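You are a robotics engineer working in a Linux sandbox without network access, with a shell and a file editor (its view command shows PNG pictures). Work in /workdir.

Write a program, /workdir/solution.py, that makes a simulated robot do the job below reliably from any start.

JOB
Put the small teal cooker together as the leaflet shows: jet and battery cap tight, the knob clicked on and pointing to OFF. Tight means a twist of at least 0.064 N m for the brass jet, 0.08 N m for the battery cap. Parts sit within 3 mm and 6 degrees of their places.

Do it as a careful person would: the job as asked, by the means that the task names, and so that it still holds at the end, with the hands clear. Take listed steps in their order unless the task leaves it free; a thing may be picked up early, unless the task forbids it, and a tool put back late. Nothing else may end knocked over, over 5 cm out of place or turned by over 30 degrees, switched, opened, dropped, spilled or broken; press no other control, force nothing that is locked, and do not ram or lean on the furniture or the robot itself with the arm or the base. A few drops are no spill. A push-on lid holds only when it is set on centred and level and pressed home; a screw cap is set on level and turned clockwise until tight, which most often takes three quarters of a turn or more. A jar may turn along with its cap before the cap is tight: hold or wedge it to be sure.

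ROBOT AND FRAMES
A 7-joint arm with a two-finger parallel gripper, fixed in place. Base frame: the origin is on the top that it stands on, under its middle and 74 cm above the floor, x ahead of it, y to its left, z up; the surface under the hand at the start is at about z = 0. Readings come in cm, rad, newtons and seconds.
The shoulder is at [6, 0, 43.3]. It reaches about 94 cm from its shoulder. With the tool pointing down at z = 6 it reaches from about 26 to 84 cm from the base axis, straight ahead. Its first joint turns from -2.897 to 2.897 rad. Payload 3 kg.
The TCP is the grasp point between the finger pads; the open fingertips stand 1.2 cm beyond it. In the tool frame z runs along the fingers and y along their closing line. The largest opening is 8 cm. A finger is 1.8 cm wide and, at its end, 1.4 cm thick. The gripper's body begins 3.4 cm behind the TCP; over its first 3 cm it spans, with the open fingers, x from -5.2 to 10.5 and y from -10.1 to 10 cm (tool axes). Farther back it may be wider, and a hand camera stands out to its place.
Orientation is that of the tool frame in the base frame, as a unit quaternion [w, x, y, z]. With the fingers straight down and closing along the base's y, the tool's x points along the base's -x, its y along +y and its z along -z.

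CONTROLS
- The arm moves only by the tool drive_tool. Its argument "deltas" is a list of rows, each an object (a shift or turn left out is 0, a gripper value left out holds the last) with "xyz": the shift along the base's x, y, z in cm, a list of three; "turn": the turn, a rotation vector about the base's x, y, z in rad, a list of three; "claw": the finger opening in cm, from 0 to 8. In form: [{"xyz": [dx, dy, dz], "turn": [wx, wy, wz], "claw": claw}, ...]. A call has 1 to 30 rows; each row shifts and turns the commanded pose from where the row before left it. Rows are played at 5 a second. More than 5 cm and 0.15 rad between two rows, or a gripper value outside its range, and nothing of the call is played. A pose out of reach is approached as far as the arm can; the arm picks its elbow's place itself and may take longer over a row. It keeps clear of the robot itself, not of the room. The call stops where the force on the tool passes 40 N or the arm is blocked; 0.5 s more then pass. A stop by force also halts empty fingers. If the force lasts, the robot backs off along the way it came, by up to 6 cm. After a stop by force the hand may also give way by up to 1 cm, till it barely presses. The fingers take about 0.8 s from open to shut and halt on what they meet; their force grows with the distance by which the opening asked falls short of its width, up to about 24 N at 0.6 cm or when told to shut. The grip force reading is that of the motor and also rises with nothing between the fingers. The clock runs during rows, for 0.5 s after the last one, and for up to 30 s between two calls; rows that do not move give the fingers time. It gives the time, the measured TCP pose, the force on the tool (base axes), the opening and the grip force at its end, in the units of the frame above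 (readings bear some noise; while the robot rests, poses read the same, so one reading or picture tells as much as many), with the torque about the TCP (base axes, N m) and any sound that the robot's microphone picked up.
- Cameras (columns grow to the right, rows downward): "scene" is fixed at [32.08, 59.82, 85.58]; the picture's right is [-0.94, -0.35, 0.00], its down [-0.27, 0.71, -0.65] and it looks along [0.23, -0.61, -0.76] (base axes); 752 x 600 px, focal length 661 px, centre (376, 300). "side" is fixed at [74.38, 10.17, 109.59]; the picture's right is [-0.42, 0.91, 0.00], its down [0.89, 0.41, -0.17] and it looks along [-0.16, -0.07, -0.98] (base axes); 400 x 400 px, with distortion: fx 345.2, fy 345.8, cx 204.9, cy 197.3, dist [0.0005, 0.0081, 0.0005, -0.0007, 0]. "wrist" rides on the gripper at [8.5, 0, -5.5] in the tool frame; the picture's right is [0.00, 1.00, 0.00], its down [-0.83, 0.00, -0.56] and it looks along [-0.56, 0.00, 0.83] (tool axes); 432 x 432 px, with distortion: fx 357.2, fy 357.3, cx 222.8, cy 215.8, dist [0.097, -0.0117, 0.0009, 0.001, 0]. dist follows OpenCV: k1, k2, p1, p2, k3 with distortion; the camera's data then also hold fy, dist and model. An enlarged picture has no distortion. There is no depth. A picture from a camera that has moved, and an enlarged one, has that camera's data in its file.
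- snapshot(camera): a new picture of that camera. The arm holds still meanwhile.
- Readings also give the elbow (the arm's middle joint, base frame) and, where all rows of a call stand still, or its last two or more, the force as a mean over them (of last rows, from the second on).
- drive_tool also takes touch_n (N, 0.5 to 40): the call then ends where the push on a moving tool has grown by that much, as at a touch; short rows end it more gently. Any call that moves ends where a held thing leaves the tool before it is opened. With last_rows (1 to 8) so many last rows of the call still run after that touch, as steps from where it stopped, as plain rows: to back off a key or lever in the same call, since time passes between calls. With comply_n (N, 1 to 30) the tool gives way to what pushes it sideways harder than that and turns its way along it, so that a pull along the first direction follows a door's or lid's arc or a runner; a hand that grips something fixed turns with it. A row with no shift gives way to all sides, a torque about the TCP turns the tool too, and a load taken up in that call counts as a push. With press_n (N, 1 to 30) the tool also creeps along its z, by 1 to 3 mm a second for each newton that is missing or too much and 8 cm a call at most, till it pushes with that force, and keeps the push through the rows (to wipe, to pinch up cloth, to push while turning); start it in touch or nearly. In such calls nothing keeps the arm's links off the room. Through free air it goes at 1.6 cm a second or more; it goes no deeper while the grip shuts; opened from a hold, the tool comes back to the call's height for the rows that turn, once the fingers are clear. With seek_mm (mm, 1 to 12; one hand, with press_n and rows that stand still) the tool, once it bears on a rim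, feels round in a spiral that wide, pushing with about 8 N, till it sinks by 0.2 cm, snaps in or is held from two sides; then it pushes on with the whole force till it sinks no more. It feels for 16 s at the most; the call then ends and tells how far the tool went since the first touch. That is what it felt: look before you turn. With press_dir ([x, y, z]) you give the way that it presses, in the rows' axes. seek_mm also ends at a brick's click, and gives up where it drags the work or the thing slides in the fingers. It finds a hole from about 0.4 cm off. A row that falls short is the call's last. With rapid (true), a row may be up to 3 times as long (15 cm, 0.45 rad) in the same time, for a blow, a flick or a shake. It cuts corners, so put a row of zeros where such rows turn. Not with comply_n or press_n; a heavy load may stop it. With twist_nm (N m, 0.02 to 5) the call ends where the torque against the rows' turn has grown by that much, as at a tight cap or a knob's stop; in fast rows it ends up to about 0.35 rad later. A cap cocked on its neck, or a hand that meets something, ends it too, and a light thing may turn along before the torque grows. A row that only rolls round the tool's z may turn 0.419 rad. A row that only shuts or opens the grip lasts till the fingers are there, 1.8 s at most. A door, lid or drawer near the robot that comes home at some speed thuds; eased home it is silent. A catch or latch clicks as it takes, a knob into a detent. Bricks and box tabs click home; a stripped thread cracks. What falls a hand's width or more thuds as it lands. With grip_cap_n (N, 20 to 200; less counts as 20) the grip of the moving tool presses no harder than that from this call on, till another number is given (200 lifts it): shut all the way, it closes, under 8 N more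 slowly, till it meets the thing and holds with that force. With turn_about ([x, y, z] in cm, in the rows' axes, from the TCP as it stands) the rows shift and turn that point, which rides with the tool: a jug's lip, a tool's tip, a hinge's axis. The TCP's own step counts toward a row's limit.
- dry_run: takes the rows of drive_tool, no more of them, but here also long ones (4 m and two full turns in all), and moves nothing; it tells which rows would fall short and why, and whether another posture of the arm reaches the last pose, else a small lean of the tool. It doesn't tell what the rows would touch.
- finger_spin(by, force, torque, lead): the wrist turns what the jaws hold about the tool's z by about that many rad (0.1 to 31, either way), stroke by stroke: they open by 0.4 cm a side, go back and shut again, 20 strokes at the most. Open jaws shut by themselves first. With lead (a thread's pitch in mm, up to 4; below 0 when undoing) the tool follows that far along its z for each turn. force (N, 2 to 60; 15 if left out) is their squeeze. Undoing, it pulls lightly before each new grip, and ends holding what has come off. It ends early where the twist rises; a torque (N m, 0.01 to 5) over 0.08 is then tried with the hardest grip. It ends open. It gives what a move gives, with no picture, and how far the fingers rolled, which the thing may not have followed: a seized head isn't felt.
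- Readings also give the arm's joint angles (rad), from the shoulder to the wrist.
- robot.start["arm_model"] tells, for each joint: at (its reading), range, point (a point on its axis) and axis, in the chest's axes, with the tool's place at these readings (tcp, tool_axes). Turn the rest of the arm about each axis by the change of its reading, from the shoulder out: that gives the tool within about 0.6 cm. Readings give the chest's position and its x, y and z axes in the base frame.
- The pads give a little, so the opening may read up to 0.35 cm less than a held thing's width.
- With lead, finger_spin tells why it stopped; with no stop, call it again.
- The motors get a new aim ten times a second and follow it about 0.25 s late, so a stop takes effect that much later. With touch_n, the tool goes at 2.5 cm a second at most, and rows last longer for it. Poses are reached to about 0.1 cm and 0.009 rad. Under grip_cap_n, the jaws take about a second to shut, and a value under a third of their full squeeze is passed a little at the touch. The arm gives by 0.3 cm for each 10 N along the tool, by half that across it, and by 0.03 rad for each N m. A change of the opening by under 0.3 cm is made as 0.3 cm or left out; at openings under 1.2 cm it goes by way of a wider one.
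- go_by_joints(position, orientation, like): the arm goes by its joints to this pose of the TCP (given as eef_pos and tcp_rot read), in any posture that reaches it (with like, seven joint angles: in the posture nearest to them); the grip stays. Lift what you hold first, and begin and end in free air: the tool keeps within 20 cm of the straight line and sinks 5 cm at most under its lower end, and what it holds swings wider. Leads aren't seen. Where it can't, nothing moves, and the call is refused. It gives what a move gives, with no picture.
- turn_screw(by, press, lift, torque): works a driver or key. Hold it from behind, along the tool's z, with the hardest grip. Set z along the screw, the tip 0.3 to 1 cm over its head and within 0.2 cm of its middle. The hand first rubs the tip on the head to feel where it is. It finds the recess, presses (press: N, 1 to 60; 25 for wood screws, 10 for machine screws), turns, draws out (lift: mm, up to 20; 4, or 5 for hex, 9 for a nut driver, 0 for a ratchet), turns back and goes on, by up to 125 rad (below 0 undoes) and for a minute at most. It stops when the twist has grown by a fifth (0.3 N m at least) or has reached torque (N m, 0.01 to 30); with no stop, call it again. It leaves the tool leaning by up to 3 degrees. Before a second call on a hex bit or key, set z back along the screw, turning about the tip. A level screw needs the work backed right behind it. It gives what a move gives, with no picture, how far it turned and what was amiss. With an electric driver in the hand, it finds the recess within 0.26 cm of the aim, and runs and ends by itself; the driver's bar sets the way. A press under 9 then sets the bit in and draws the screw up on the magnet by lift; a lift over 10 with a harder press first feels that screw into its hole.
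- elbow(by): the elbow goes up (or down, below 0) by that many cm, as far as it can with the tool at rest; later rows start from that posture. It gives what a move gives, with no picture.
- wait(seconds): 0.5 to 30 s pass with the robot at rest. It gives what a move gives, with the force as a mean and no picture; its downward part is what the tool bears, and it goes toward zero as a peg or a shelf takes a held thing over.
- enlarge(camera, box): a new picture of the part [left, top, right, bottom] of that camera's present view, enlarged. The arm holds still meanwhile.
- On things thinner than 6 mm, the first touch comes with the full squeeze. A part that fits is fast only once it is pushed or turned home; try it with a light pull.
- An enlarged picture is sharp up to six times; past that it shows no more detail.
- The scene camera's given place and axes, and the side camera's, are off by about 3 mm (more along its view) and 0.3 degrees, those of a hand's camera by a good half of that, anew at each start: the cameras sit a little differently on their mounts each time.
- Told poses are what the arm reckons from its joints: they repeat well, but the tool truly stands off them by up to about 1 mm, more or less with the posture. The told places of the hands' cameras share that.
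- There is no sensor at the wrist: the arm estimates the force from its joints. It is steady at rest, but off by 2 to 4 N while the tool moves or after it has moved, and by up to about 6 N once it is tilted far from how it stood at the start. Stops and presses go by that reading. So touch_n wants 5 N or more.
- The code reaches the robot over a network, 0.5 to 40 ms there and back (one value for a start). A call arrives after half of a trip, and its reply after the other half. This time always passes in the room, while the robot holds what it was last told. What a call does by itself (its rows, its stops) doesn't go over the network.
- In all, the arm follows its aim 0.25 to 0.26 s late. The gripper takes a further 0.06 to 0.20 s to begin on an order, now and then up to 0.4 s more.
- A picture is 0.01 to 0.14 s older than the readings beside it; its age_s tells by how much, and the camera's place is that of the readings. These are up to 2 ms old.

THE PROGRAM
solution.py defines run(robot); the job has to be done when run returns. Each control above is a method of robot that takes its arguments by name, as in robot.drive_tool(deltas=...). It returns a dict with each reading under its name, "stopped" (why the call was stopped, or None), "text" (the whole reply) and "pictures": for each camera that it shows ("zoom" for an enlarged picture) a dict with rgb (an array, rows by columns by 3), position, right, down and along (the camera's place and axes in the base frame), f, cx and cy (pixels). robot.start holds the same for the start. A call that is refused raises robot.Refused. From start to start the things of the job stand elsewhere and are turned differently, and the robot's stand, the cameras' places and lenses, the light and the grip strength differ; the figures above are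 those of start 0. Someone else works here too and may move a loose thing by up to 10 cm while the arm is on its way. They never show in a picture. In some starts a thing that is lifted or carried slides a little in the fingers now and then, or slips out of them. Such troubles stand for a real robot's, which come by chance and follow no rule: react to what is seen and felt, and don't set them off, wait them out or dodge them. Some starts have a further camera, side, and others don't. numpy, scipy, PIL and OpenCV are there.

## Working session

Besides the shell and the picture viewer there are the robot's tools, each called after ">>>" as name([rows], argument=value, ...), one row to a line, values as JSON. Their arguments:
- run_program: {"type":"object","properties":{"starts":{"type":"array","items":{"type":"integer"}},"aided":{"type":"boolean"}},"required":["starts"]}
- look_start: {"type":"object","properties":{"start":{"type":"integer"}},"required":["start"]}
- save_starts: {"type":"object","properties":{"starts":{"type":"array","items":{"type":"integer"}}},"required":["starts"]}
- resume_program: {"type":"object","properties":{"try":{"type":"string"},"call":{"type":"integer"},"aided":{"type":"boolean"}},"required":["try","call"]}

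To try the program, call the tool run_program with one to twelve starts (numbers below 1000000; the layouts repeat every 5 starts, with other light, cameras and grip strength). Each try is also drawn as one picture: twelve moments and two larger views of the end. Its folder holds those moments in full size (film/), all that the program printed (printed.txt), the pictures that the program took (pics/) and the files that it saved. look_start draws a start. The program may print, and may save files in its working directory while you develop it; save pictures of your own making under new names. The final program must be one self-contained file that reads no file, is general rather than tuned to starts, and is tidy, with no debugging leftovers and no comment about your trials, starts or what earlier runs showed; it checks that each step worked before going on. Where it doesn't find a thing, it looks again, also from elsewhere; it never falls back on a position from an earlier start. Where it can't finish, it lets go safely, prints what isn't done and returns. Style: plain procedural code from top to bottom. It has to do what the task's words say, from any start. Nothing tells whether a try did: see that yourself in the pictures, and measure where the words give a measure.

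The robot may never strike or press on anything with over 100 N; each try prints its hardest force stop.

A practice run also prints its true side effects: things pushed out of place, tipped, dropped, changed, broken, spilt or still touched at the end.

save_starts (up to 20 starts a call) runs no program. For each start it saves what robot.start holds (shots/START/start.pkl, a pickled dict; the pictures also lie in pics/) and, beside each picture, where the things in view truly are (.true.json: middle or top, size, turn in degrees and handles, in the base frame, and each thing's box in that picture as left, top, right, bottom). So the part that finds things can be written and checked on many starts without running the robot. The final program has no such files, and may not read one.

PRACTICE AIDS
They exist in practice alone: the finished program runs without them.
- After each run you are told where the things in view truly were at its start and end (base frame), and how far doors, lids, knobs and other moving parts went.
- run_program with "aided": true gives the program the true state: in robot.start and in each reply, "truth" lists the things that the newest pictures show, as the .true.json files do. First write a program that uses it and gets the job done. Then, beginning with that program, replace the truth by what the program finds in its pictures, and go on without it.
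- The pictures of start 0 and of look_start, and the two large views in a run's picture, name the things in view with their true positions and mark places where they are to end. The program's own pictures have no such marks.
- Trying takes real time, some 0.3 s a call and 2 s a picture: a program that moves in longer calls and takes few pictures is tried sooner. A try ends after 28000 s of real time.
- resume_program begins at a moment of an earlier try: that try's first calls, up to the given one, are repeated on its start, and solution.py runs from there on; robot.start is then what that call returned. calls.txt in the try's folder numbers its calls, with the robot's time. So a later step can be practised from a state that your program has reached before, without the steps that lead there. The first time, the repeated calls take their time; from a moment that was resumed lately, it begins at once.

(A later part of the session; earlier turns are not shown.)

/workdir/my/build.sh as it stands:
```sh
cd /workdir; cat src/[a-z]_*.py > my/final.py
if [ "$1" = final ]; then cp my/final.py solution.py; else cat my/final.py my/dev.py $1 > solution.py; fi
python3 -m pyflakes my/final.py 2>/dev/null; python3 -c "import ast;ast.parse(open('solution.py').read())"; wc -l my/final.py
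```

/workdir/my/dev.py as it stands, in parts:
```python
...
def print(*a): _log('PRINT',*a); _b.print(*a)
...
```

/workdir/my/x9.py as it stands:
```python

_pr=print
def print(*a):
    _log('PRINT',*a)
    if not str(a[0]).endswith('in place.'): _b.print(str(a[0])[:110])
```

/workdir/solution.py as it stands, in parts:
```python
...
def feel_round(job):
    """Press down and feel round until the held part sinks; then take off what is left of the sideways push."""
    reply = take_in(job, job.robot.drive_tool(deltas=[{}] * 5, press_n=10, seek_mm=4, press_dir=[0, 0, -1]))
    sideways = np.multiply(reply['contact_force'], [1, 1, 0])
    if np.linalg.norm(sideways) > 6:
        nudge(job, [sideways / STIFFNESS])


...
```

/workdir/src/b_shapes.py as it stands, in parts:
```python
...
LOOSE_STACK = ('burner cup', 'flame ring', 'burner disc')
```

```bash
cd /workdir && cat my/x9.py > my/x10.py && cat >> my/x10.py <<'EOF'
_ft=feel_towards
def feel_towards(job,goal,step):
    r=_ft(job,goal,step)
    if step==0.13 and job.held in LOOSE_STACK: feel_round(job)
    return r
_ps=persist
def persist(job,step,*a,**k):
    return False if a==('battery',) else _ps(job,step,*a,**k)
EOF
sh my/build.sh my/x10.py
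```

```text
1599 my/final.py
```

>>> run_program(starts=[52005,61,63,64], aided=true)

```text
start 52005: the program ran to its end; ended at 549 s after 277 calls; force stops 0; side effects: none; picture: runs/051_start52005/film.png
truly, at the start (base frame, cm): small teal cooker middle [49.9, -8.3, 4.2], turned 136.0 degrees; mixing tube middle [39.9, 11.6, 3.1], turned 138.0 degrees; copper air collar middle [33.7, 16.9, 1.7], turned 138.0 degrees; spill dish middle [27.7, 5.4, 1.8], turned 138.0 degrees; burner cup middle [26.2, 22.3, 2.1], turned 138.0 degrees; brass flame ring middle [42.1, 19.8, 1.9], turned 138.0 degrees; black burner disc middle [35.0, 25.9, 1.7], turned 138.0 degrees; black pot rest middle [65.6, -31.6, 4.3], turned 135.0 degrees; spark battery middle [15.4, 11.0, 3.5], turned 138.0 degrees; chrome dial ring middle [83.0, -25.7, 1.5], turned 135.0 degrees; brass jet middle [71.0, -13.7, 1.9], turned 135.0 degrees; battery cap middle [20.0, 16.0, 2.4], turned 138.0 degrees; pointer knob middle [76.9, -19.6, 2.3], turned 135.0 degrees; cooker leaflet middle [29.3, -29.4, 13.3], turned 132.0 degrees; cooker parts board middle [69.4, -27.7, 0.5], turned 135.0 degrees
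truly, at the end (base frame, cm): small teal cooker middle [49.9, -8.3, 4.2], turned 136.0 degrees; mixing tube middle [48.7, -9.6, 6.1], turned 152.0 degrees; copper air collar middle [48.7, -9.6, 5.1], turned 110.0 degrees; spill dish middle [48.7, -9.7, 6.3], turned 142.0 degrees; burner cup middle [48.7, -9.6, 8.3], turned 65.0 degrees; brass flame ring middle [48.8, -9.6, 9.6], turned 120.0 degrees; black burner disc middle [48.8, -9.6, 10.5], turned 84.0 degrees; black pot rest middle [65.6, -31.6, 4.3], turned 135.0 degrees; spark battery middle [15.4, 11.0, 3.5], turned 138.0 degrees; chrome dial ring middle [83.0, -25.7, 1.5], turned 135.0 degrees; brass jet middle [48.6, -9.6, 5.9], turned -38.0 degrees; battery cap middle [20.0, 16.0, 2.4], turned 138.0 degrees; pointer knob middle [76.9, -19.6, 2.3], turned 135.0 degrees; cooker leaflet middle [29.3, -29.4, 13.3], turned 132.0 degrees; cooker parts board middle [30.0, 14.0, 1.1], turned 138.0 degrees; cooker parts board middle [69.4, -27.7, 0.5], turned 135.0 degrees
Setback: the spill dish slipped out of the fingers.
Setback: the flame ring slipped out of the fingers.
Not done: battery, battery cap, dial ring, knob, pot rest.

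start 61: the program ran to its end; ended at 410 s after 229 calls; force stops 0; side effects: none; picture: runs/051_start61/film.png
truly, at the start (base frame, cm): small teal cooker middle [28.3, -40.1, 4.2], turned 87.0 degrees; mixing tube middle [33.9, -20.9, 3.1], turned 90.0 degrees; copper air collar middle [33.7, -12.7, 1.7], turned 90.0 degrees; spill dish middle [21.1, -16.0, 1.8], turned 90.0 degrees; burner cup middle [32.6, -3.6, 2.1], turned 90.0 degrees; brass flame ring middle [41.5, -17.0, 1.9], turned 90.0 degrees; black burner disc middle [41.3, -7.6, 1.7], turned 90.0 degrees; black pot rest middle [23.2, -68.2, 4.3], turned 90.0 degrees; spark battery middle [17.0, -3.2, 3.5], turned 90.0 degrees; chrome dial ring middle [39.8, -76.3, 1.5], turned 90.0 degrees; brass jet middle [39.6, -59.3, 1.9], turned 90.0 degrees; battery cap middle [23.8, -3.1, 2.4], turned 90.0 degrees; pointer knob middle [39.7, -67.6, 2.3], turned 90.0 degrees; cooker parts board middle [29.1, -11.9, 1.1], turned 90.0 degrees
truly, at the end (base frame, cm): small teal cooker middle [28.3, -40.1, 4.2], turned 87.0 degrees; mixing tube middle [26.5, -39.9, 6.1], turned 108.0 degrees; copper air collar middle [26.5, -39.9, 5.1], turned 68.0 degrees; spill dish middle [26.4, -39.9, 6.3], turned 107.0 degrees; burner cup middle [26.5, -39.9, 8.3], turned 41.0 degrees; brass flame ring middle [26.5, -39.9, 9.6], turned 77.0 degrees; black burner disc middle [26.4, -39.8, 10.5], turned 37.0 degrees; black pot rest middle [23.2, -68.2, 4.3], turned 90.0 degrees; spark battery middle [17.0, -3.2, 3.5], turned 90.0 degrees; chrome dial ring middle [39.8, -76.3, 1.5], turned 90.0 degrees; battery cap middle [23.8, -3.1, 2.4], turned 90.0 degrees; pointer knob middle [39.7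, -67.6, 2.3], turned 90.0 degrees; cooker leaflet middle [-1.7, -40.5, 13.3], turned 84.0 degrees; cooker parts board middle [29.1, -11.9, 1.1], turned 90.0 degrees; cooker parts board middle [28.7, -68.2, 0.5], turned 90.0 degrees
Not done: battery, battery cap, dial ring, knob, pot rest.

start 63: the program ran to its end; ended at 495 s after 255 calls; force stops 0; side effects: none; picture: runs/051_start63/film.png
truly, at the start (base frame, cm): small teal cooker middle [49.8, -6.2, 4.2], turned 140.0 degrees; mixing tube middle [39.6, 11.2, 3.1], turned 134.0 degrees; copper air collar middle [33.7, 17.0, 1.7], turned 134.0 degrees; spill dish middle [26.9, 5.9, 1.8], turned 134.0 degrees; burner cup middle [26.7, 22.8, 2.1], turned 134.0 degrees; brass flame ring middle [42.4, 19.2, 1.9], turned 134.0 degrees; black burner disc middle [35.8, 25.8, 1.7], turned 134.0 degrees; black pot rest middle [66.0, -31.4, 4.3], turned 134.0 degrees; spark battery middle [15.1, 12.4, 3.5], turned 134.0 degrees; chrome dial ring middle [83.6, -25.8, 1.5], turned 134.0 degrees; brass jet middle [71.8, -13.6, 1.9], turned 134.0 degrees; battery cap middle [20.0, 17.1, 2.4], turned 134.0 degrees; pointer knob middle [77.6, -19.6, 2.3], turned 134.0 degrees; cooker parts board middle [29.9, 14.4, 1.1], turned 134.0 degrees
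truly, at the end (base frame, cm): small teal cooker middle [49.8, -6.2, 4.2], turned 140.0 degrees; mixing tube middle [48.6, -7.6, 6.1], turned 67.0 degrees; copper air collar middle [48.6, -7.7, 5.1], turned 105.0 degrees; spill dish middle [48.6, -7.7, 6.3], turned 74.0 degrees; burner cup middle [48.6, -7.7, 8.3], turned 67.0 degrees; brass flame ring middle [48.7, -7.7, 9.6], turned 139.0 degrees; black burner disc middle [48.7, -7.7, 10.5], turned 85.0 degrees; black pot rest middle [66.0, -31.4, 4.3], turned 134.0 degrees; spark battery middle [15.1, 12.4, 3.5], turned 134.0 degrees; chrome dial ring middle [83.6, -25.8, 1.5], turned 134.0 degrees; battery cap middle [20.0, 17.1, 2.4], turned 134.0 degrees; pointer knob middle [77.6, -19.6, 2.3], turned 134.0 degrees; cooker leaflet middle [26.3, -29.8, 13.3], turned 130.0 degrees; cooker parts board middle [29.9, 14.4, 1.1], turned 134.0 degrees; cooker parts board middle [70.0, -27.6, 0.5], turned 134.0 degrees
Setback: the air collar slipped out of the fingers.
Not done: battery, battery cap, dial ring, knob, pot rest.

start 64: the program ran to its end; ended at 478 s after 258 calls; force stops 0; side effects: none; picture: runs/051_start64/film.png
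truly, at the start (base frame, cm): small teal cooker middle [28.6, -39.1, 4.2], turned 89.0 degrees; mixing tube middle [35.5, -19.5, 3.1], turned 91.0 degrees; copper air collar middle [35.1, -11.3, 1.7], turned 91.0 degrees; spill dish middle [22.6, -14.7, 1.8], turned 91.0 degrees; burner cup middle [34.0, -2.2, 2.1], turned 91.0 degrees; brass flame ring middle [43.0, -15.5, 1.9], turned 91.0 degrees; black burner disc middle [42.6, -6.1, 1.7], turned 91.0 degrees; black pot rest middle [23.5, -67.2, 4.3], turned 90.0 degrees; spark battery middle [18.4, -1.9, 3.5], turned 91.0 degrees; chrome dial ring middle [40.0, -75.3, 1.5], turned 90.0 degrees; brass jet middle [39.9, -58.3, 1.9], turned 90.0 degrees; battery cap middle [25.2, -1.8, 2.4], turned 91.0 degrees; pointer knob middle [39.9, -66.6, 2.3], turned 90.0 degrees; cooker parts board middle [30.5, -10.5, 1.1], turned 91.0 degrees
truly, at the end (base frame, cm): small teal cooker middle [28.6, -39.0, 4.2], turned 89.0 degrees; mixing tube middle [26.8, -39.0, 6.1], turned 109.0 degrees; copper air collar middle [26.8, -39.0, 5.1], turned 70.0 degrees; spill dish middle [26.8, -38.9, 6.3], turned 110.0 degrees; burner cup middle [26.8, -38.9, 8.3], turned 26.0 degrees; brass flame ring middle [26.7, -38.9, 9.6], turned 70.0 degrees; black burner disc middle [26.7, -38.9, 10.5], turned 34.0 degrees; black pot rest middle [23.5, -67.2, 4.3], turned 90.0 degrees; spark battery middle [18.4, -1.9, 3.5], turned 91.0 degrees; chrome dial ring middle [40.0, -75.3, 1.5], turned 90.0 degrees; brass jet middle [26.7, -39.0, 5.9], turned 149.0 degrees; battery cap middle [25.2, -1.8, 2.4], turned 91.0 degrees; pointer knob middle [39.9, -66.6, 2.3], turned 90.0 degrees; cooker leaflet middle [-4.0, -42.4, 13.3],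 turned 100.0 degrees; cooker parts board middle [30.5, -10.5, 1.1], turned 91.0 degrees; cooker parts board middle [29.0, -67.2, 0.5], turned 90.0 degrees
Setback: the burner disc is not where it was seen.
Not done: battery, battery cap, dial ring, knob, pot rest.
```

```bash
cd /workdir && sh my/build.sh final && python3 my/lint.py | grep -v "attr unused"; awk 'length>120{print FNR}' solution.py; rm -rf src_ctx8b; cp -r src src_ctx8b; md5sum solution.py
```

```text
1599 my/final.py
"(missing)}.' if missing else 'The cooker is put together.')\n"
714f1cfb19632642e8472522a1580611  solution.py
```

>>> run_program(starts=[2000,2001,2002,2003,2004,2005,2006,2007,2008,2009,2010,2011])

```text
start 2000: the program ran to its end; ended at 657 s after 378 calls; force stops 0; side effects: none; picture: runs/052_start2000/film.png
truly, at the start (base frame, cm): small teal cooker middle [49.9, -8.3, 4.2], turned 136.0 degrees; mixing tube middle [39.9, 11.6, 3.1], turned 138.0 degrees; copper air collar middle [33.7, 16.9, 1.7], turned 138.0 degrees; spill dish middle [27.7, 5.4, 1.8], turned 138.0 degrees; burner cup middle [26.2, 22.3, 2.1], turned 138.0 degrees; brass flame ring middle [42.1, 19.8, 1.9], turned 138.0 degrees; black burner disc middle [35.0, 25.9, 1.7], turned 138.0 degrees; black pot rest middle [65.6, -31.6, 4.3], turned 135.0 degrees; spark battery middle [15.4, 11.0, 3.5], turned 138.0 degrees; chrome dial ring middle [83.0, -25.7, 1.5], turned 135.0 degrees; brass jet middle [71.0, -13.7, 1.9], turned 135.0 degrees; battery cap middle [20.0, 16.0, 2.4], turned 138.0 degrees; pointer knob middle [76.9, -19.6, 2.3], turned 135.0 degrees; cooker parts board middle [30.0, 14.0, 1.1], turned 138.0 degrees
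truly, at the end (base frame, cm): small teal cooker middle [49.9, -8.3, 4.2], turned 136.0 degrees; mixing tube middle [48.7, -9.6, 6.1], turned 136.0 degrees; copper air collar middle [48.7, -9.7, 5.1], turned 94.0 degrees; spill dish middle [48.7, -9.7, 6.3], turned 144.0 degrees; burner cup middle [48.7, -9.7, 8.3], turned 74.0 degrees; brass flame ring middle [48.7, -9.7, 9.6], turned 86.0 degrees; black burner disc middle [48.7, -9.7, 10.5], turned 84.0 degrees; black pot rest middle [48.7, -9.7, 9.5], turned -44.0 degrees; spark battery middle [63.3, -4.6, 6.5], turned 175.0 degrees; chrome dial ring middle [53.2, 5.2, 6.7], turned -19.0 degrees; brass jet middle [48.6, -9.6, 5.9], turned -44.0 degrees; battery cap middle [63.3, -4.6, 8.0], turned 99.0 degrees; pointer knob middle [53.3, 5.2, 8.5], turned 137.0 degrees; cooker parts board middle [69.4, -27.7, 0.5], turned 135.0 degrees; cooker leaflet middle [29.3, -29.4, 13.3], turned 132.0 degrees
The jet is in place.
The mixing tube is in place.
The air collar is in place.
The spill dish is in place.
The burner cup is in place.
The flame ring is in place.
The burner disc is in place.
The battery is in place.
The battery cap is in place.
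The dial ring is in place.
The knob is in place.
The pot rest is in place.
The cooker is put together.

start 2001: the program ran to its end; ended at 670 s after 404 calls; force stops 0; side effects: none; picture: runs/052_start2001/film.png
truly, at the start (base frame, cm): small teal cooker middle [28.3, -40.1, 4.2], turned 87.0 degrees; mixing tube middle [33.9, -20.9, 3.1], turned 90.0 degrees; copper air collar middle [33.7, -12.7, 1.7], turned 90.0 degrees; spill dish middle [21.1, -15.9, 1.8], turned 90.0 degrees; burner cup middle [32.6, -3.6, 2.1], turned 90.0 degrees; brass flame ring middle [41.5, -17.0, 1.9], turned 90.0 degrees; black burner disc middle [41.3, -7.6, 1.7], turned 90.0 degrees; black pot rest middle [23.2, -68.2, 4.3], turned 90.0 degrees; spark battery middle [17.0, -3.2, 3.5], turned 90.0 degrees; chrome dial ring middle [39.8, -76.3, 1.5], turned 90.0 degrees; brass jet middle [39.6, -59.3, 1.9], turned 90.0 degrees; battery cap middle [23.8, -3.1, 2.4], turned 90.0 degrees; pointer knob middle [39.7, -67.6, 2.3], turned 90.0 degrees; cooker leaflet middle [-1.7, -40.5, 13.3], turned 84.0 degrees
truly, at the end (base frame, cm): small teal cooker middle [28.2, -39.8, 4.2], turned 88.0 degrees; mixing tube middle [26.4, -39.7, 6.1], turned 88.0 degrees; copper air collar middle [26.3, -39.7, 5.1], turned 48.0 degrees; spill dish middle [26.4, -39.7, 6.3], turned 108.0 degrees; burner cup middle [26.4, -39.7, 8.3], turned 37.0 degrees; brass flame ring middle [26.4, -39.7, 9.6], turned 68.0 degrees; black burner disc middle [26.5, -39.7, 10.5], turned 37.0 degrees; black pot rest middle [26.4, -39.7, 9.5], turned -93.0 degrees; spark battery middle [39.8, -47.3, 6.5], turned 109.0 degrees; chrome dial ring middle [40.5, -33.3, 6.7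], turned -42.0 degrees; brass jet middle [26.3, -39.7, 5.9], turned 148.0 degrees; battery cap middle [39.8, -47.3, 8.0], turned 61.0 degrees; pointer knob middle [40.4, -33.3, 8.5], turned 87.0 degrees; cooker parts board middle [28.7, -68.2, 0.5], turned 90.0 degrees; cooker leaflet middle [-1.7, -40.5, 13.3], turned 84.0 degrees
The jet is in place.
The mixing tube is in place.
The air collar is in place.
The spill dish is in place.
The burner cup is in place.
The flame ring is in place.
The burner disc is in place.
The battery is in place.
Setback: the battery cap does not lie as it should.
The battery cap is in place.
The dial ring is in place.
The knob is in place.
The pot rest is in place.
The cooker is put together.

start 2002: the program ran to its end; ended at 645 s after 375 calls; force stops 0; side effects: none; picture: runs/052_start2002/film.png
truly, at the start (base frame, cm): small teal cooker middle [49.1, -7.9, 4.2], turned 136.0 degrees; mixing tube middle [39.8, 11.4, 3.1], turned 139.0 degrees; copper air collar middle [33.5, 16.7, 1.7], turned 139.0 degrees; spill dish middle [27.6, 5.1, 1.8], turned 139.0 degrees; burner cup middle [26.0, 21.9, 2.1], turned 139.0 degrees; brass flame ring middle [41.9, 19.6, 1.9], turned 139.0 degrees; black burner disc middle [34.7, 25.7, 1.7], turned 139.0 degrees; black pot rest middle [65.9, -30.9, 4.3], turned 136.0 degrees; spark battery middle [15.4, 10.5, 3.5], turned 139.0 degrees; chrome dial ring middle [83.3, -24.8, 1.5], turned 136.0 degrees; brass jet middle [71.2, -12.9, 1.9], turned 136.0 degrees; battery cap middle [19.8, 15.6, 2.4], turned 139.0 degrees; pointer knob middle [77.1, -18.7, 2.3], turned 136.0 degrees; cooker leaflet middle [29.2, -30.5, 13.3], turned 136.0 degrees
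truly, at the end (base frame, cm): small teal cooker middle [49.1, -7.9, 4.2], turned 136.0 degrees; mixing tube middle [47.8, -9.1, 6.1], turned 136.0 degrees; copper air collar middle [47.8, -9.1, 5.1], turned 95.0 degrees; spill dish middle [47.9, -9.2, 6.3], turned 145.0 degrees; burner cup middle [47.9, -9.1, 8.3], turned 76.0 degrees; brass flame ring middle [47.9, -9.2, 9.6], turned 95.0 degrees; black burner disc middle [47.8, -9.2, 10.5], turned 85.0 degrees; black pot rest middle [47.9, -9.2, 9.5], turned -44.0 degrees; spark battery middle [62.4, -4.1, 6.5], turned 177.0 degrees; chrome dial ring middle [52.4, 5.5, 6.7], turned -18.0 degrees; brass jet middle [47.8, -9.2, 5.9], turned -34.0 degrees; battery cap middle [62.5, -4.1, 8.0], turned 102.0 degrees; pointer knob middle [52.3, 5.6, 8.5], turned 137.0 degrees; cooker parts board middle [69.8, -26.9, 0.5], turned 136.0 degrees; cooker leaflet middle [29.2, -30.5, 13.3], turned 136.0 degrees
The jet is in place.
The mixing tube is in place.
The air collar is in place.
The spill dish is in place.
The burner cup is in place.
The flame ring is in place.
The burner disc is in place.
The battery is in place.
The battery cap is in place.
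The dial ring is in place.
The knob is in place.
The pot rest is in place.
The cooker is put together.

start 2003: the program ran to its end; ended at 648 s after 370 calls; force stops 0; side effects: none; picture: runs/052_start2003/film.png
truly, at the start (base frame, cm): small teal cooker middle [49.8, -6.2, 4.2], turned 140.0 degrees; mixing tube middle [39.6, 11.2, 3.1], turned 134.0 degrees; copper air collar middle [33.7, 17.0, 1.7], turned 134.0 degrees; spill dish middle [26.9, 5.9, 1.8], turned 134.0 degrees; burner cup middle [26.7, 22.8, 2.1], turned 134.0 degrees; brass flame ring middle [42.4, 19.2, 1.9], turned 134.0 degrees; black burner disc middle [35.8, 25.8, 1.7], turned 134.0 degrees; black pot rest middle [66.0, -31.4, 4.3], turned 134.0 degrees; spark battery middle [15.1, 12.4, 3.5], turned 134.0 degrees; chrome dial ring middle [83.6, -25.8, 1.5], turned 134.0 degrees; brass jet middle [71.8, -13.6, 1.9], turned 134.0 degrees; battery cap middle [20.0, 17.1, 2.4], turned 134.0 degrees; pointer knob middle [77.6, -19.6, 2.3], turned 134.0 degrees; cooker parts board middle [29.9, 14.4, 1.1], turned 134.0 degrees
truly, at the end (base frame, cm): small teal cooker middle [49.8, -6.2, 4.2], turned 140.0 degrees; mixing tube middle [48.7, -7.6, 6.1], turned 50.0 degrees; copper air collar middle [48.7, -7.6, 5.1], turned 93.0 degrees; spill dish middle [48.7, -7.6, 6.3], turned 73.0 degrees; burner cup middle [48.7, -7.6, 8.3], turned 73.0 degrees; brass flame ring middle [48.8, -7.6, 9.6], turned 124.0 degrees; black burner disc middle [48.8, -7.7, 10.5], turned 84.0 degrees; black pot rest middle [48.7, -7.7, 9.5], turned -40.0 degrees; spark battery middle [62.9, -1.6, 6.5], turned 174.0 degrees; chrome dial ring middle [52.3, 7.4, 6.7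], turned -16.0 degrees; brass jet middle [48.6, -7.6, 5.9], turned -160.0 degrees; battery cap middle [62.9, -1.6, 8.0], turned 101.0 degrees; pointer knob middle [52.2, 7.4, 8.5], turned 139.0 degrees; cooker parts board middle [70.0, -27.6, 0.5], turned 134.0 degrees; cooker leaflet middle [26.3, -29.8, 13.3], turned 130.0 degrees
The jet is in place.
The mixing tube is in place.
The air collar is in place.
The spill dish is in place.
The burner cup is in place.
The flame ring is in place.
The burner disc is in place.
The battery is in place.
The battery cap is in place.
The dial ring is in place.
The knob is in place.
The pot rest is in place.
The cooker is put together.

start 2004: the program ran to its end; ended at 648 s after 378 calls; force stops 0; side effects: none; picture: runs/052_start2004/film.png
truly, at the start (base frame, cm): small teal cooker middle [28.6, -39.1, 4.2], turned 89.0 degrees; mixing tube middle [35.5, -19.5, 3.1], turned 91.0 degrees; copper air collar middle [35.1, -11.3, 1.7], turned 91.0 degrees; spill dish middle [22.6, -14.7, 1.8], turned 91.0 degrees; burner cup middle [34.0, -2.2, 2.1], turned 91.0 degrees; brass flame ring middle [43.0, -15.5, 1.9], turned 91.0 degrees; black burner disc middle [42.6, -6.1, 1.7], turned 91.0 degrees; black pot rest middle [23.5, -67.2, 4.3], turned 90.0 degrees; spark battery middle [18.4, -1.9, 3.5], turned 91.0 degrees; chrome dial ring middle [40.0, -75.3, 1.5], turned 90.0 degrees; brass jet middle [39.9, -58.3, 1.9], turned 90.0 degrees; battery cap middle [25.2, -1.8, 2.4], turned 91.0 degrees; pointer knob middle [39.9, -66.6, 2.3], turned 90.0 degrees; cooker parts board middle [30.5, -10.5, 1.1], turned 91.0 degrees
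truly, at the end (base frame, cm): small teal cooker middle [28.6, -39.0, 4.2], turned 89.0 degrees; mixing tube middle [26.7, -38.9, 6.1], turned 89.0 degrees; copper air collar middle [26.7, -38.9, 5.1], turned 50.0 degrees; spill dish middle [26.7, -39.0, 6.3], turned 100.0 degrees; burner cup middle [26.7, -39.0, 8.3], turned 31.0 degrees; brass flame ring middle [26.7, -39.0, 9.6], turned 70.0 degrees; black burner disc middle [26.7, -39.0, 10.5], turned 40.0 degrees; black pot rest middle [26.7, -39.1, 9.5], turned -91.0 degrees; spark battery middle [40.3, -46.3, 6.5], turned 118.0 degrees; chrome dial ring middle [40.7, -32.3, 6.7], turned -41.0 degrees; brass jet middle [26.7, -39.0, 5.9], turned 150.0 degrees; battery cap middle [40.4, -46.3, 8.0], turned 52.0 degrees; pointer knob middle [40.7, -32.3, 8.5], turned 88.0 degrees; cooker parts board middle [29.0, -67.2, 0.5], turned 90.0 degrees; cooker leaflet middle [-4.0, -42.4, 13.3], turned 100.0 degrees
The jet is in place.
The mixing tube is in place.
The air collar is in place.
The spill dish is in place.
The burner cup is in place.
The flame ring is in place.
The burner disc is in place.
The battery is in place.
The battery cap is in place.
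The dial ring is in place.
The knob is in place.
The pot rest is in place.
The cooker is put together.

start 2005: the program ran to its end; ended at 664 s after 374 calls; force stops 0; side effects: none; picture: runs/052_start2005/film.png
truly, at the start (base frame, cm): small teal cooker middle [49.9, -8.4, 4.2], turned 136.0 degrees; mixing tube middle [39.9, 11.6, 3.1], turned 138.0 degrees; copper air collar middle [33.7, 16.9, 1.7], turned 138.0 degrees; spill dish middle [27.7, 5.4, 1.8], turned 138.0 degrees; burner cup middle [26.2, 22.3, 2.1], turned 138.0 degrees; brass flame ring middle [42.2, 19.8, 1.9], turned 138.0 degrees; black burner disc middle [35.0, 25.9, 1.7], turned 138.0 degrees; black pot rest middle [65.5, -31.6, 4.3], turned 135.0 degrees; spark battery middle [15.5, 11.0, 3.5], turned 138.0 degrees; chrome dial ring middle [83.0, -25.7, 1.5], turned 135.0 degrees; brass jet middle [71.0, -13.7, 1.9], turned 135.0 degrees; battery cap middle [20.0, 16.0, 2.4], turned 138.0 degrees; pointer knob middle [76.9, -19.6, 2.3], turned 135.0 degrees; cooker parts board middle [30.0, 14.0, 1.1], turned 138.0 degrees
truly, at the end (base frame, cm): small teal cooker middle [49.9, -8.3, 4.2], turned 136.0 degrees; mixing tube middle [48.6, -9.7, 6.1], turned 136.0 degrees; copper air collar middle [48.6, -9.7, 5.1], turned 94.0 degrees; spill dish middle [48.6, -9.7, 6.3], turned 143.0 degrees; burner cup middle [48.6, -9.8, 8.3], turned 74.0 degrees; brass flame ring middle [48.7, -9.7, 9.6], turned 94.0 degrees; black burner disc middle [48.8, -9.7, 10.5], turned 84.0 degrees; black pot rest middle [48.7, -9.8, 9.5], turned -43.0 degrees; spark battery middle [63.3, -4.6, 6.5], turned 175.0 degrees; chrome dial ring middle [53.2, 5.1, 6.7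], turned -19.0 degrees; brass jet middle [48.6, -9.7, 5.9], turned -43.0 degrees; battery cap middle [63.3, -4.7, 8.0], turned 99.0 degrees; pointer knob middle [53.2, 5.1, 8.5], turned 136.0 degrees; cooker parts board middle [69.4, -27.7, 0.5], turned 135.0 degrees; cooker leaflet middle [29.3, -29.4, 13.3], turned 132.0 degrees
The jet is in place.
The mixing tube is in place.
The air collar is in place.
The spill dish is in place.
The burner cup is in place.
The flame ring is in place.
The burner disc is in place.
The battery is in place.
The battery cap is in place.
The dial ring is in place.
The knob is in place.
The pot rest is in place.
The cooker is put together.

start 2006: the program ran to its end; ended at 716 s after 413 calls; force stops 0; side effects: none; picture: runs/052_start2006/film.png
truly, at the start (base frame, cm): small teal cooker middle [28.3, -40.1, 4.2], turned 87.0 degrees; mixing tube middle [33.9, -20.9, 3.1], turned 90.0 degrees; copper air collar middle [33.7, -12.7, 1.7], turned 90.0 degrees; spill dish middle [21.1, -16.0, 1.8], turned 90.0 degrees; burner cup middle [32.6, -3.6, 2.1], turned 90.0 degrees; brass flame ring middle [41.5, -17.0, 1.9], turned 90.0 degrees; black burner disc middle [41.3, -7.6, 1.7], turned 90.0 degrees; black pot rest middle [23.2, -68.2, 4.3], turned 90.0 degrees; spark battery middle [17.0, -3.2, 3.5], turned 90.0 degrees; chrome dial ring middle [39.8, -76.3, 1.5], turned 90.0 degrees; brass jet middle [39.6, -59.3, 1.9], turned 90.0 degrees; battery cap middle [23.8, -3.1, 2.4], turned 90.0 degrees; pointer knob middle [39.7, -67.6, 2.3], turned 90.0 degrees; cooker parts board middle [29.1, -11.9, 1.1], turned 90.0 degrees
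truly, at the end (base frame, cm): small teal cooker middle [28.3, -40.0, 4.2], turned 87.0 degrees; mixing tube middle [26.4, -40.0, 6.1], turned -3.0 degrees; copper air collar middle [26.3, -40.0, 5.1], turned 47.0 degrees; spill dish middle [26.4, -40.0, 6.3], turned 98.0 degrees; burner cup middle [26.4, -40.0, 8.3], turned 37.0 degrees; brass flame ring middle [26.4, -40.1, 9.6], turned 69.0 degrees; black burner disc middle [26.5, -40.1, 10.5], turned 37.0 degrees; black pot rest middle [26.4, -40.1, 9.5], turned -92.0 degrees; spark battery middle [39.8, -47.6, 6.5], turned 107.0 degrees; chrome dial ring middle [40.6, -33.6, 6.7], turned -33.0 degrees; brass jet middle [26.5, -39.9, 5.9], turned 149.0 degrees; battery cap middle [39.9, -47.6, 8.0], turned 58.0 degrees; pointer knob middle [40.6, -33.6, 8.5], turned 87.0 degrees; cooker parts board middle [28.7, -68.2, 0.5], turned 90.0 degrees; cooker leaflet middle [-1.7, -40.5, 13.3], turned 84.0 degrees
The jet is in place.
The mixing tube is in place.
The air collar is in place.
The spill dish is in place.
The burner cup is in place.
Setback: the flame ring slipped out of the fingers.
The flame ring is in place.
The burner disc is in place.
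The battery is in place.
The battery cap is in place.
The dial ring is in place.
The knob is in place.
The pot rest is in place.
The cooker is put together.

start 2007: the program ran to its end; ended at 724 s after 395 calls; force stops 0; side effects: none; picture: runs/052_start2007/film.png
truly, at the start (base frame, cm): small teal cooker middle [49.1, -7.9, 4.2], turned 136.0 degrees; mixing tube middle [39.8, 11.4, 3.1], turned 139.0 degrees; copper air collar middle [33.5, 16.7, 1.7], turned 139.0 degrees; spill dish middle [27.6, 5.1, 1.8], turned 139.0 degrees; burner cup middle [26.0, 21.9, 2.1], turned 139.0 degrees; brass flame ring middle [41.9, 19.7, 1.9], turned 139.0 degrees; black burner disc middle [34.7, 25.7, 1.7], turned 139.0 degrees; black pot rest middle [66.0, -30.8, 4.3], turned 136.0 degrees; spark battery middle [15.3, 10.5, 3.5], turned 139.0 degrees; chrome dial ring middle [83.3, -24.7, 1.5], turned 136.0 degrees; brass jet middle [71.2, -12.9, 1.9], turned 136.0 degrees; battery cap middle [19.8, 15.6, 2.4], turned 139.0 degrees; pointer knob middle [77.1, -18.7, 2.3], turned 136.0 degrees; cooker parts board middle [29.9, 13.7, 1.1], turned 139.0 degrees
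truly, at the end (base frame, cm): small teal cooker middle [49.1, -7.9, 4.2], turned 136.0 degrees; mixing tube middle [47.9, -9.2, 6.1], turned 136.0 degrees; copper air collar middle [47.9, -9.2, 5.1], turned 91.0 degrees; spill dish middle [47.9, -9.2, 6.3], turned 145.0 degrees; burner cup middle [47.9, -9.2, 8.3], turned 76.0 degrees; brass flame ring middle [47.9, -9.3, 9.6], turned 95.0 degrees; black burner disc middle [47.9, -9.2, 10.5], turned 85.0 degrees; black pot rest middle [47.9, -9.3, 9.5], turned -44.0 degrees; spark battery middle [62.5, -4.1, 6.5], turned 176.0 degrees; chrome dial ring middle [52.3, 5.6, 6.7], turned -18.0 degrees; brass jet middle [47.8, -9.2, 5.9], turned 140.0 degrees; battery cap middle [62.4, -4.1, 8.0], turned 107.0 degrees; pointer knob middle [52.4, 5.6, 8.5], turned 137.0 degrees; cooker parts board middle [69.8, -26.9, 0.5], turned 136.0 degrees; cooker leaflet middle [29.2, -30.4, 13.3], turned 136.0 degrees
Setback: the jet is not where it was seen.
The jet is in place.
The mixing tube is in place.
The air collar is in place.
The spill dish is in place.
The burner cup is in place.
The flame ring is in place.
The burner disc is in place.
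The battery is in place.
The battery cap is in place.
The dial ring is in place.
The knob is in place.
The pot rest is in place.
The cooker is put together.

start 2008: the program ran to its end; ended at 651 s after 376 calls; force stops 0; side effects: none; picture: runs/052_start2008/film.png
truly, at the start (base frame, cm): small teal cooker middle [49.8, -6.2, 4.2], turned 140.0 degrees; mixing tube middle [39.6, 11.2, 3.1], turned 134.0 degrees; copper air collar middle [33.7, 17.0, 1.7], turned 134.0 degrees; spill dish middle [26.9, 5.9, 1.8], turned 134.0 degrees; burner cup middle [26.7, 22.8, 2.1], turned 134.0 degrees; brass flame ring middle [42.4, 19.2, 1.9], turned 134.0 degrees; black burner disc middle [35.8, 25.8, 1.7], turned 134.0 degrees; black pot rest middle [66.0, -31.4, 4.3], turned 134.0 degrees; spark battery middle [15.1, 12.4, 3.5], turned 134.0 degrees; chrome dial ring middle [83.6, -25.8, 1.5], turned 134.0 degrees; brass jet middle [71.8, -13.6, 1.9], turned 134.0 degrees; battery cap middle [20.0, 17.1, 2.4], turned 134.0 degrees; pointer knob middle [77.6, -19.6, 2.3], turned 134.0 degrees; cooker leaflet middle [26.3, -29.8, 13.3], turned 130.0 degrees; cooker parts board middle [29.9, 14.4, 1.1], turned 134.0 degrees
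truly, at the end (base frame, cm): small teal cooker middle [49.8, -6.2, 4.2], turned 140.0 degrees; mixing tube middle [48.7, -7.5, 6.1], turned 50.0 degrees; copper air collar middle [48.7, -7.5, 5.1], turned 94.0 degrees; spill dish middle [48.7, -7.5, 6.3], turned 74.0 degrees; burner cup middle [48.7, -7.5, 8.3], turned 74.0 degrees; brass flame ring middle [48.7, -7.6, 9.6], turned 124.0 degrees; black burner disc middle [48.7, -7.6, 10.5], turned 84.0 degrees; black pot rest middle [48.7, -7.6, 9.5], turned -40.0 degrees; spark battery middle [62.9, -1.6, 6.5], turned 171.0 degrees; chrome dial ring middle [52.1, 7.5, 6.7], turned -16.0 degrees; brass jet middle [48.6, -7.6, 5.9], turned -158.0 degrees; battery cap middle [62.9, -1.5, 8.0], turned 74.0 degrees; pointer knob middle [52.2, 7.5, 8.5], turned 139.0 degrees; cooker parts board middle [70.0, -27.6, 0.5], turned 134.0 degrees; cooker leaflet middle [26.3, -29.8, 13.3], turned 130.0 degrees
The jet is in place.
The mixing tube is in place.
The air collar is in place.
The spill dish is in place.
The burner cup is in place.
The flame ring is in place.
The burner disc is in place.
The battery is in place.
The battery cap is in place.
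The dial ring is in place.
The knob is in place.
The pot rest is in place.
The cooker is put together.

start 2009: the program ran to its end; ended at 652 s after 378 calls; force stops 0; side effects: none; picture: runs/052_start2009/film.png
truly, at the start (base frame, cm): small teal cooker middle [28.6, -39.1, 4.2], turned 89.0 degrees; mixing tube middle [35.5, -19.5, 3.1], turned 91.0 degrees; copper air collar middle [35.1, -11.3, 1.7], turned 91.0 degrees; spill dish middle [22.6, -14.7, 1.8], turned 91.0 degrees; burner cup middle [34.0, -2.2, 2.1], turned 91.0 degrees; brass flame ring middle [43.0, -15.5, 1.9], turned 91.0 degrees; black burner disc middle [42.6, -6.1, 1.7], turned 91.0 degrees; black pot rest middle [23.5, -67.2, 4.3], turned 90.0 degrees; spark battery middle [18.4, -1.9, 3.5], turned 91.0 degrees; chrome dial ring middle [40.0, -75.3, 1.5], turned 90.0 degrees; brass jet middle [39.9, -58.3, 1.9], turned 90.0 degrees; battery cap middle [25.2, -1.8, 2.4], turned 91.0 degrees; pointer knob middle [39.9, -66.6, 2.3], turned 90.0 degrees; cooker leaflet middle [-4.0, -42.4, 13.3], turned 100.0 degrees; cooker parts board middle [29.0, -67.2, 0.5], turned 90.0 degrees
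truly, at the end (base frame, cm): small teal cooker middle [28.6, -39.0, 4.2], turned 89.0 degrees; mixing tube middle [26.8, -38.9, 6.1], turned 89.0 degrees; copper air collar middle [26.7, -38.9, 5.1], turned 50.0 degrees; spill dish middle [26.7, -39.0, 6.3], turned 100.0 degrees; burner cup middle [26.7, -38.9, 8.3], turned 29.0 degrees; brass flame ring middle [26.8, -38.9, 9.6], turned 60.0 degrees; black burner disc middle [26.7, -39.0, 10.5], turned 39.0 degrees; black pot rest middle [26.7, -39.1, 9.5], turned -92.0 degrees; spark battery middle [40.4, -46.3, 6.5], turned 118.0 degrees; chrome dial ring middle [40.8, -32.3, 6.7], turned -41.0 degrees; brass jet middle [26.8, -39.0, 5.9], turned 150.0 degrees; battery cap middle [40.4, -46.3, 8.0], turned 55.0 degrees; pointer knob middle [40.7, -32.3, 8.5], turned 88.0 degrees; cooker parts board middle [29.0, -67.2, 0.5], turned 90.0 degrees; cooker leaflet middle [-4.0, -42.4, 13.3], turned 100.0 degrees
The jet is in place.
The mixing tube is in place.
The air collar is in place.
The spill dish is in place.
The burner cup is in place.
The flame ring is in place.
The burner disc is in place.
The battery is in place.
The battery cap is in place.
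The dial ring is in place.
The knob is in place.
The pot rest is in place.
The cooker is put together.

start 2010: the program ran to its end; ended at 644 s after 372 calls; force stops 0; side effects: none; picture: runs/052_start2010/film.png
truly, at the start (base frame, cm): small teal cooker middle [49.9, -8.3, 4.2], turned 136.0 degrees; mixing tube middle [39.9, 11.6, 3.1], turned 138.0 degrees; copper air collar middle [33.7, 16.9, 1.7], turned 138.0 degrees; spill dish middle [27.7, 5.4, 1.8], turned 138.0 degrees; burner cup middle [26.2, 22.3, 2.1], turned 138.0 degrees; brass flame ring middle [42.1, 19.8, 1.9], turned 138.0 degrees; black burner disc middle [35.0, 25.9, 1.7], turned 138.0 degrees; black pot rest middle [65.6, -31.6, 4.3], turned 135.0 degrees; spark battery middle [15.4, 11.0, 3.5], turned 138.0 degrees; chrome dial ring middle [83.0, -25.7, 1.5], turned 135.0 degrees; brass jet middle [71.0, -13.7, 1.9], turned 135.0 degrees; battery cap middle [20.0, 16.0, 2.4], turned 138.0 degrees; pointer knob middle [76.9, -19.6, 2.3], turned 135.0 degrees; cooker parts board middle [30.0, 14.0, 1.1], turned 138.0 degrees
truly, at the end (base frame, cm): small teal cooker middle [49.9, -8.3, 4.2], turned 136.0 degrees; mixing tube middle [48.6, -9.6, 6.1], turned 135.0 degrees; copper air collar middle [48.6, -9.6, 5.1], turned 94.0 degrees; spill dish middle [48.6, -9.6, 6.3], turned 144.0 degrees; burner cup middle [48.5, -9.6, 8.3], turned 74.0 degrees; brass flame ring middle [48.6, -9.6, 9.6], turned 94.0 degrees; black burner disc middle [48.6, -9.7, 10.5], turned 84.0 degrees; black pot rest middle [48.6, -9.7, 9.5], turned -44.0 degrees; spark battery middle [63.3, -4.6, 6.5], turned 175.0 degrees; chrome dial ring middle [53.2, 5.1, 6.7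], turned -19.0 degrees; brass jet middle [48.6, -9.6, 5.9], turned -44.0 degrees; battery cap middle [63.3, -4.6, 8.0], turned 99.0 degrees; pointer knob middle [53.3, 5.1, 8.5], turned 137.0 degrees; cooker parts board middle [69.4, -27.7, 0.5], turned 135.0 degrees; cooker leaflet middle [29.3, -29.4, 13.3], turned 132.0 degrees
The jet is in place.
The mixing tube is in place.
The air collar is in place.
The spill dish is in place.
The burner cup is in place.
The flame ring is in place.
The burner disc is in place.
The battery is in place.
The battery cap is in place.
The dial ring is in place.
The knob is in place.
The pot rest is in place.
The cooker is put together.

start 2011: the program ran to its end; ended at 664 s after 390 calls; force stops 0; side effects: none; picture: runs/052_start2011/film.png
truly, at the start (base frame, cm): small teal cooker middle [28.3, -40.1, 4.2], turned 87.0 degrees; mixing tube middle [33.9, -20.9, 3.1], turned 90.0 degrees; copper air collar middle [33.7, -12.7, 1.7], turned 90.0 degrees; spill dish middle [21.1, -16.0, 1.8], turned 90.0 degrees; burner cup middle [32.6, -3.6, 2.1], turned 90.0 degrees; brass flame ring middle [41.5, -17.0, 1.9], turned 90.0 degrees; black burner disc middle [41.3, -7.6, 1.7], turned 90.0 degrees; black pot rest middle [23.2, -68.2, 4.3], turned 90.0 degrees; spark battery middle [17.0, -3.2, 3.5], turned 90.0 degrees; chrome dial ring middle [39.8, -76.3, 1.5], turned 90.0 degrees; brass jet middle [39.6, -59.3, 1.9], turned 90.0 degrees; battery cap middle [23.8, -3.1, 2.4], turned 90.0 degrees; pointer knob middle [39.7, -67.6, 2.3], turned 90.0 degrees; cooker leaflet middle [-1.7, -40.5, 13.3], turned 84.0 degrees; cooker parts board middle [28.7, -68.2, 0.5], turned 90.0 degrees
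truly, at the end (base frame, cm): small teal cooker middle [28.3, -40.1, 4.2], turned 87.0 degrees; mixing tube middle [26.5, -40.0, 6.1], turned 87.0 degrees; copper air collar middle [26.5, -40.1, 5.1], turned 48.0 degrees; spill dish middle [26.5, -40.0, 6.3], turned 98.0 degrees; burner cup middle [26.6, -40.0, 8.3], turned 38.0 degrees; brass flame ring middle [26.5, -40.0, 9.6], turned 68.0 degrees; black burner disc middle [26.6, -40.1, 10.5], turned 37.0 degrees; black pot rest middle [26.5, -40.1, 9.5], turned -93.0 degrees; spark battery middle [39.9, -47.7, 6.5], turned 108.0 degrees; chrome dial ring middle [40.6, -33.7, 6.7], turned -42.0 degrees; battery cap middle [39.9, -47.6, 8.0], turned 59.0 degrees; pointer knob middle [40.6, -33.6, 8.5], turned 87.0 degrees; cooker parts board middle [28.7, -68.2, 0.5], turned 90.0 degrees; cooker leaflet middle [-1.7, -40.5, 13.3], turned 84.0 degrees
The jet is in place.
The mixing tube is in place.
The air collar is in place.
The spill dish is in place.
The burner cup is in place.
The flame ring is in place.
The burner disc is in place.
The battery is in place.
The battery cap is in place.
The dial ring is in place.
The knob is in place.
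The pot rest is in place.
The cooker is put together.
```

```bash
cd /workdir; md5sum solution.py; python3 - <<'EOF'
import glob,cv2,numpy as np
ims=[]
for d in sorted(glob.glob('runs/052_start*')):
    im=cv2.imread(d+'/film.png')[600:,760:1160]
    im=cv2.resize(im,(300,300),interpolation=cv2.INTER_AREA); cv2.putText(im,d[-4:],(4,292),0,.6,(255,255,255),2); ims.append(im)
cv2.imwrite('my/ends.png',np.vstack([np.hstack(ims[i:i+4]) for i in (0,4,8)]))
EOF
```

```text
714f1cfb19632642e8472522a1580611  solution.py
```

View /workdir/my/ends.png

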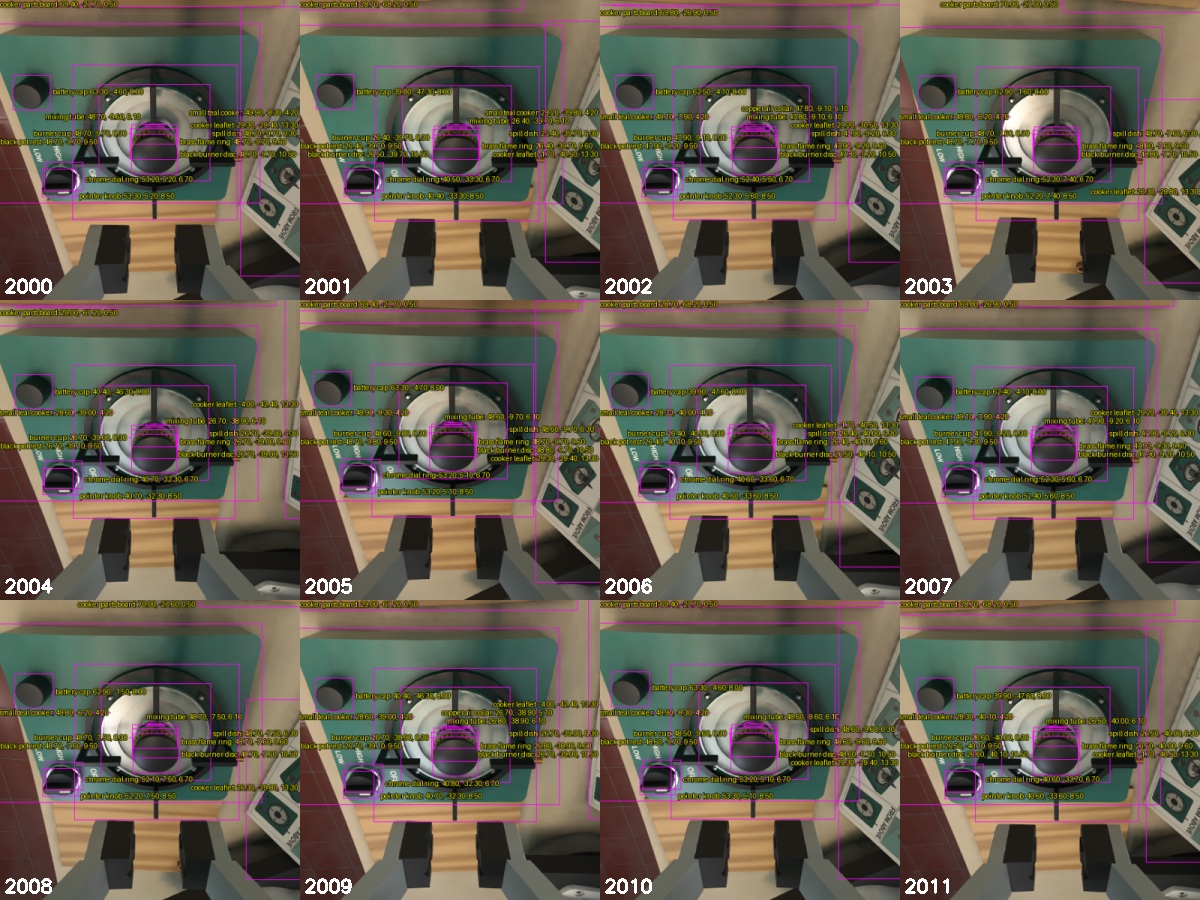

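```bash
cd /workdir && md5sum solution.py && wc -l solution.py && python3 -c "import ast;ast.parse(open('solution.py').read());print('parses')" && grep -nE "open\(|truth|pickle|imwrite|\.save\(" solution.py | head
```

```text
714f1cfb19632642e8472522a1580611  solution.py
1599 solution.py
parses
```

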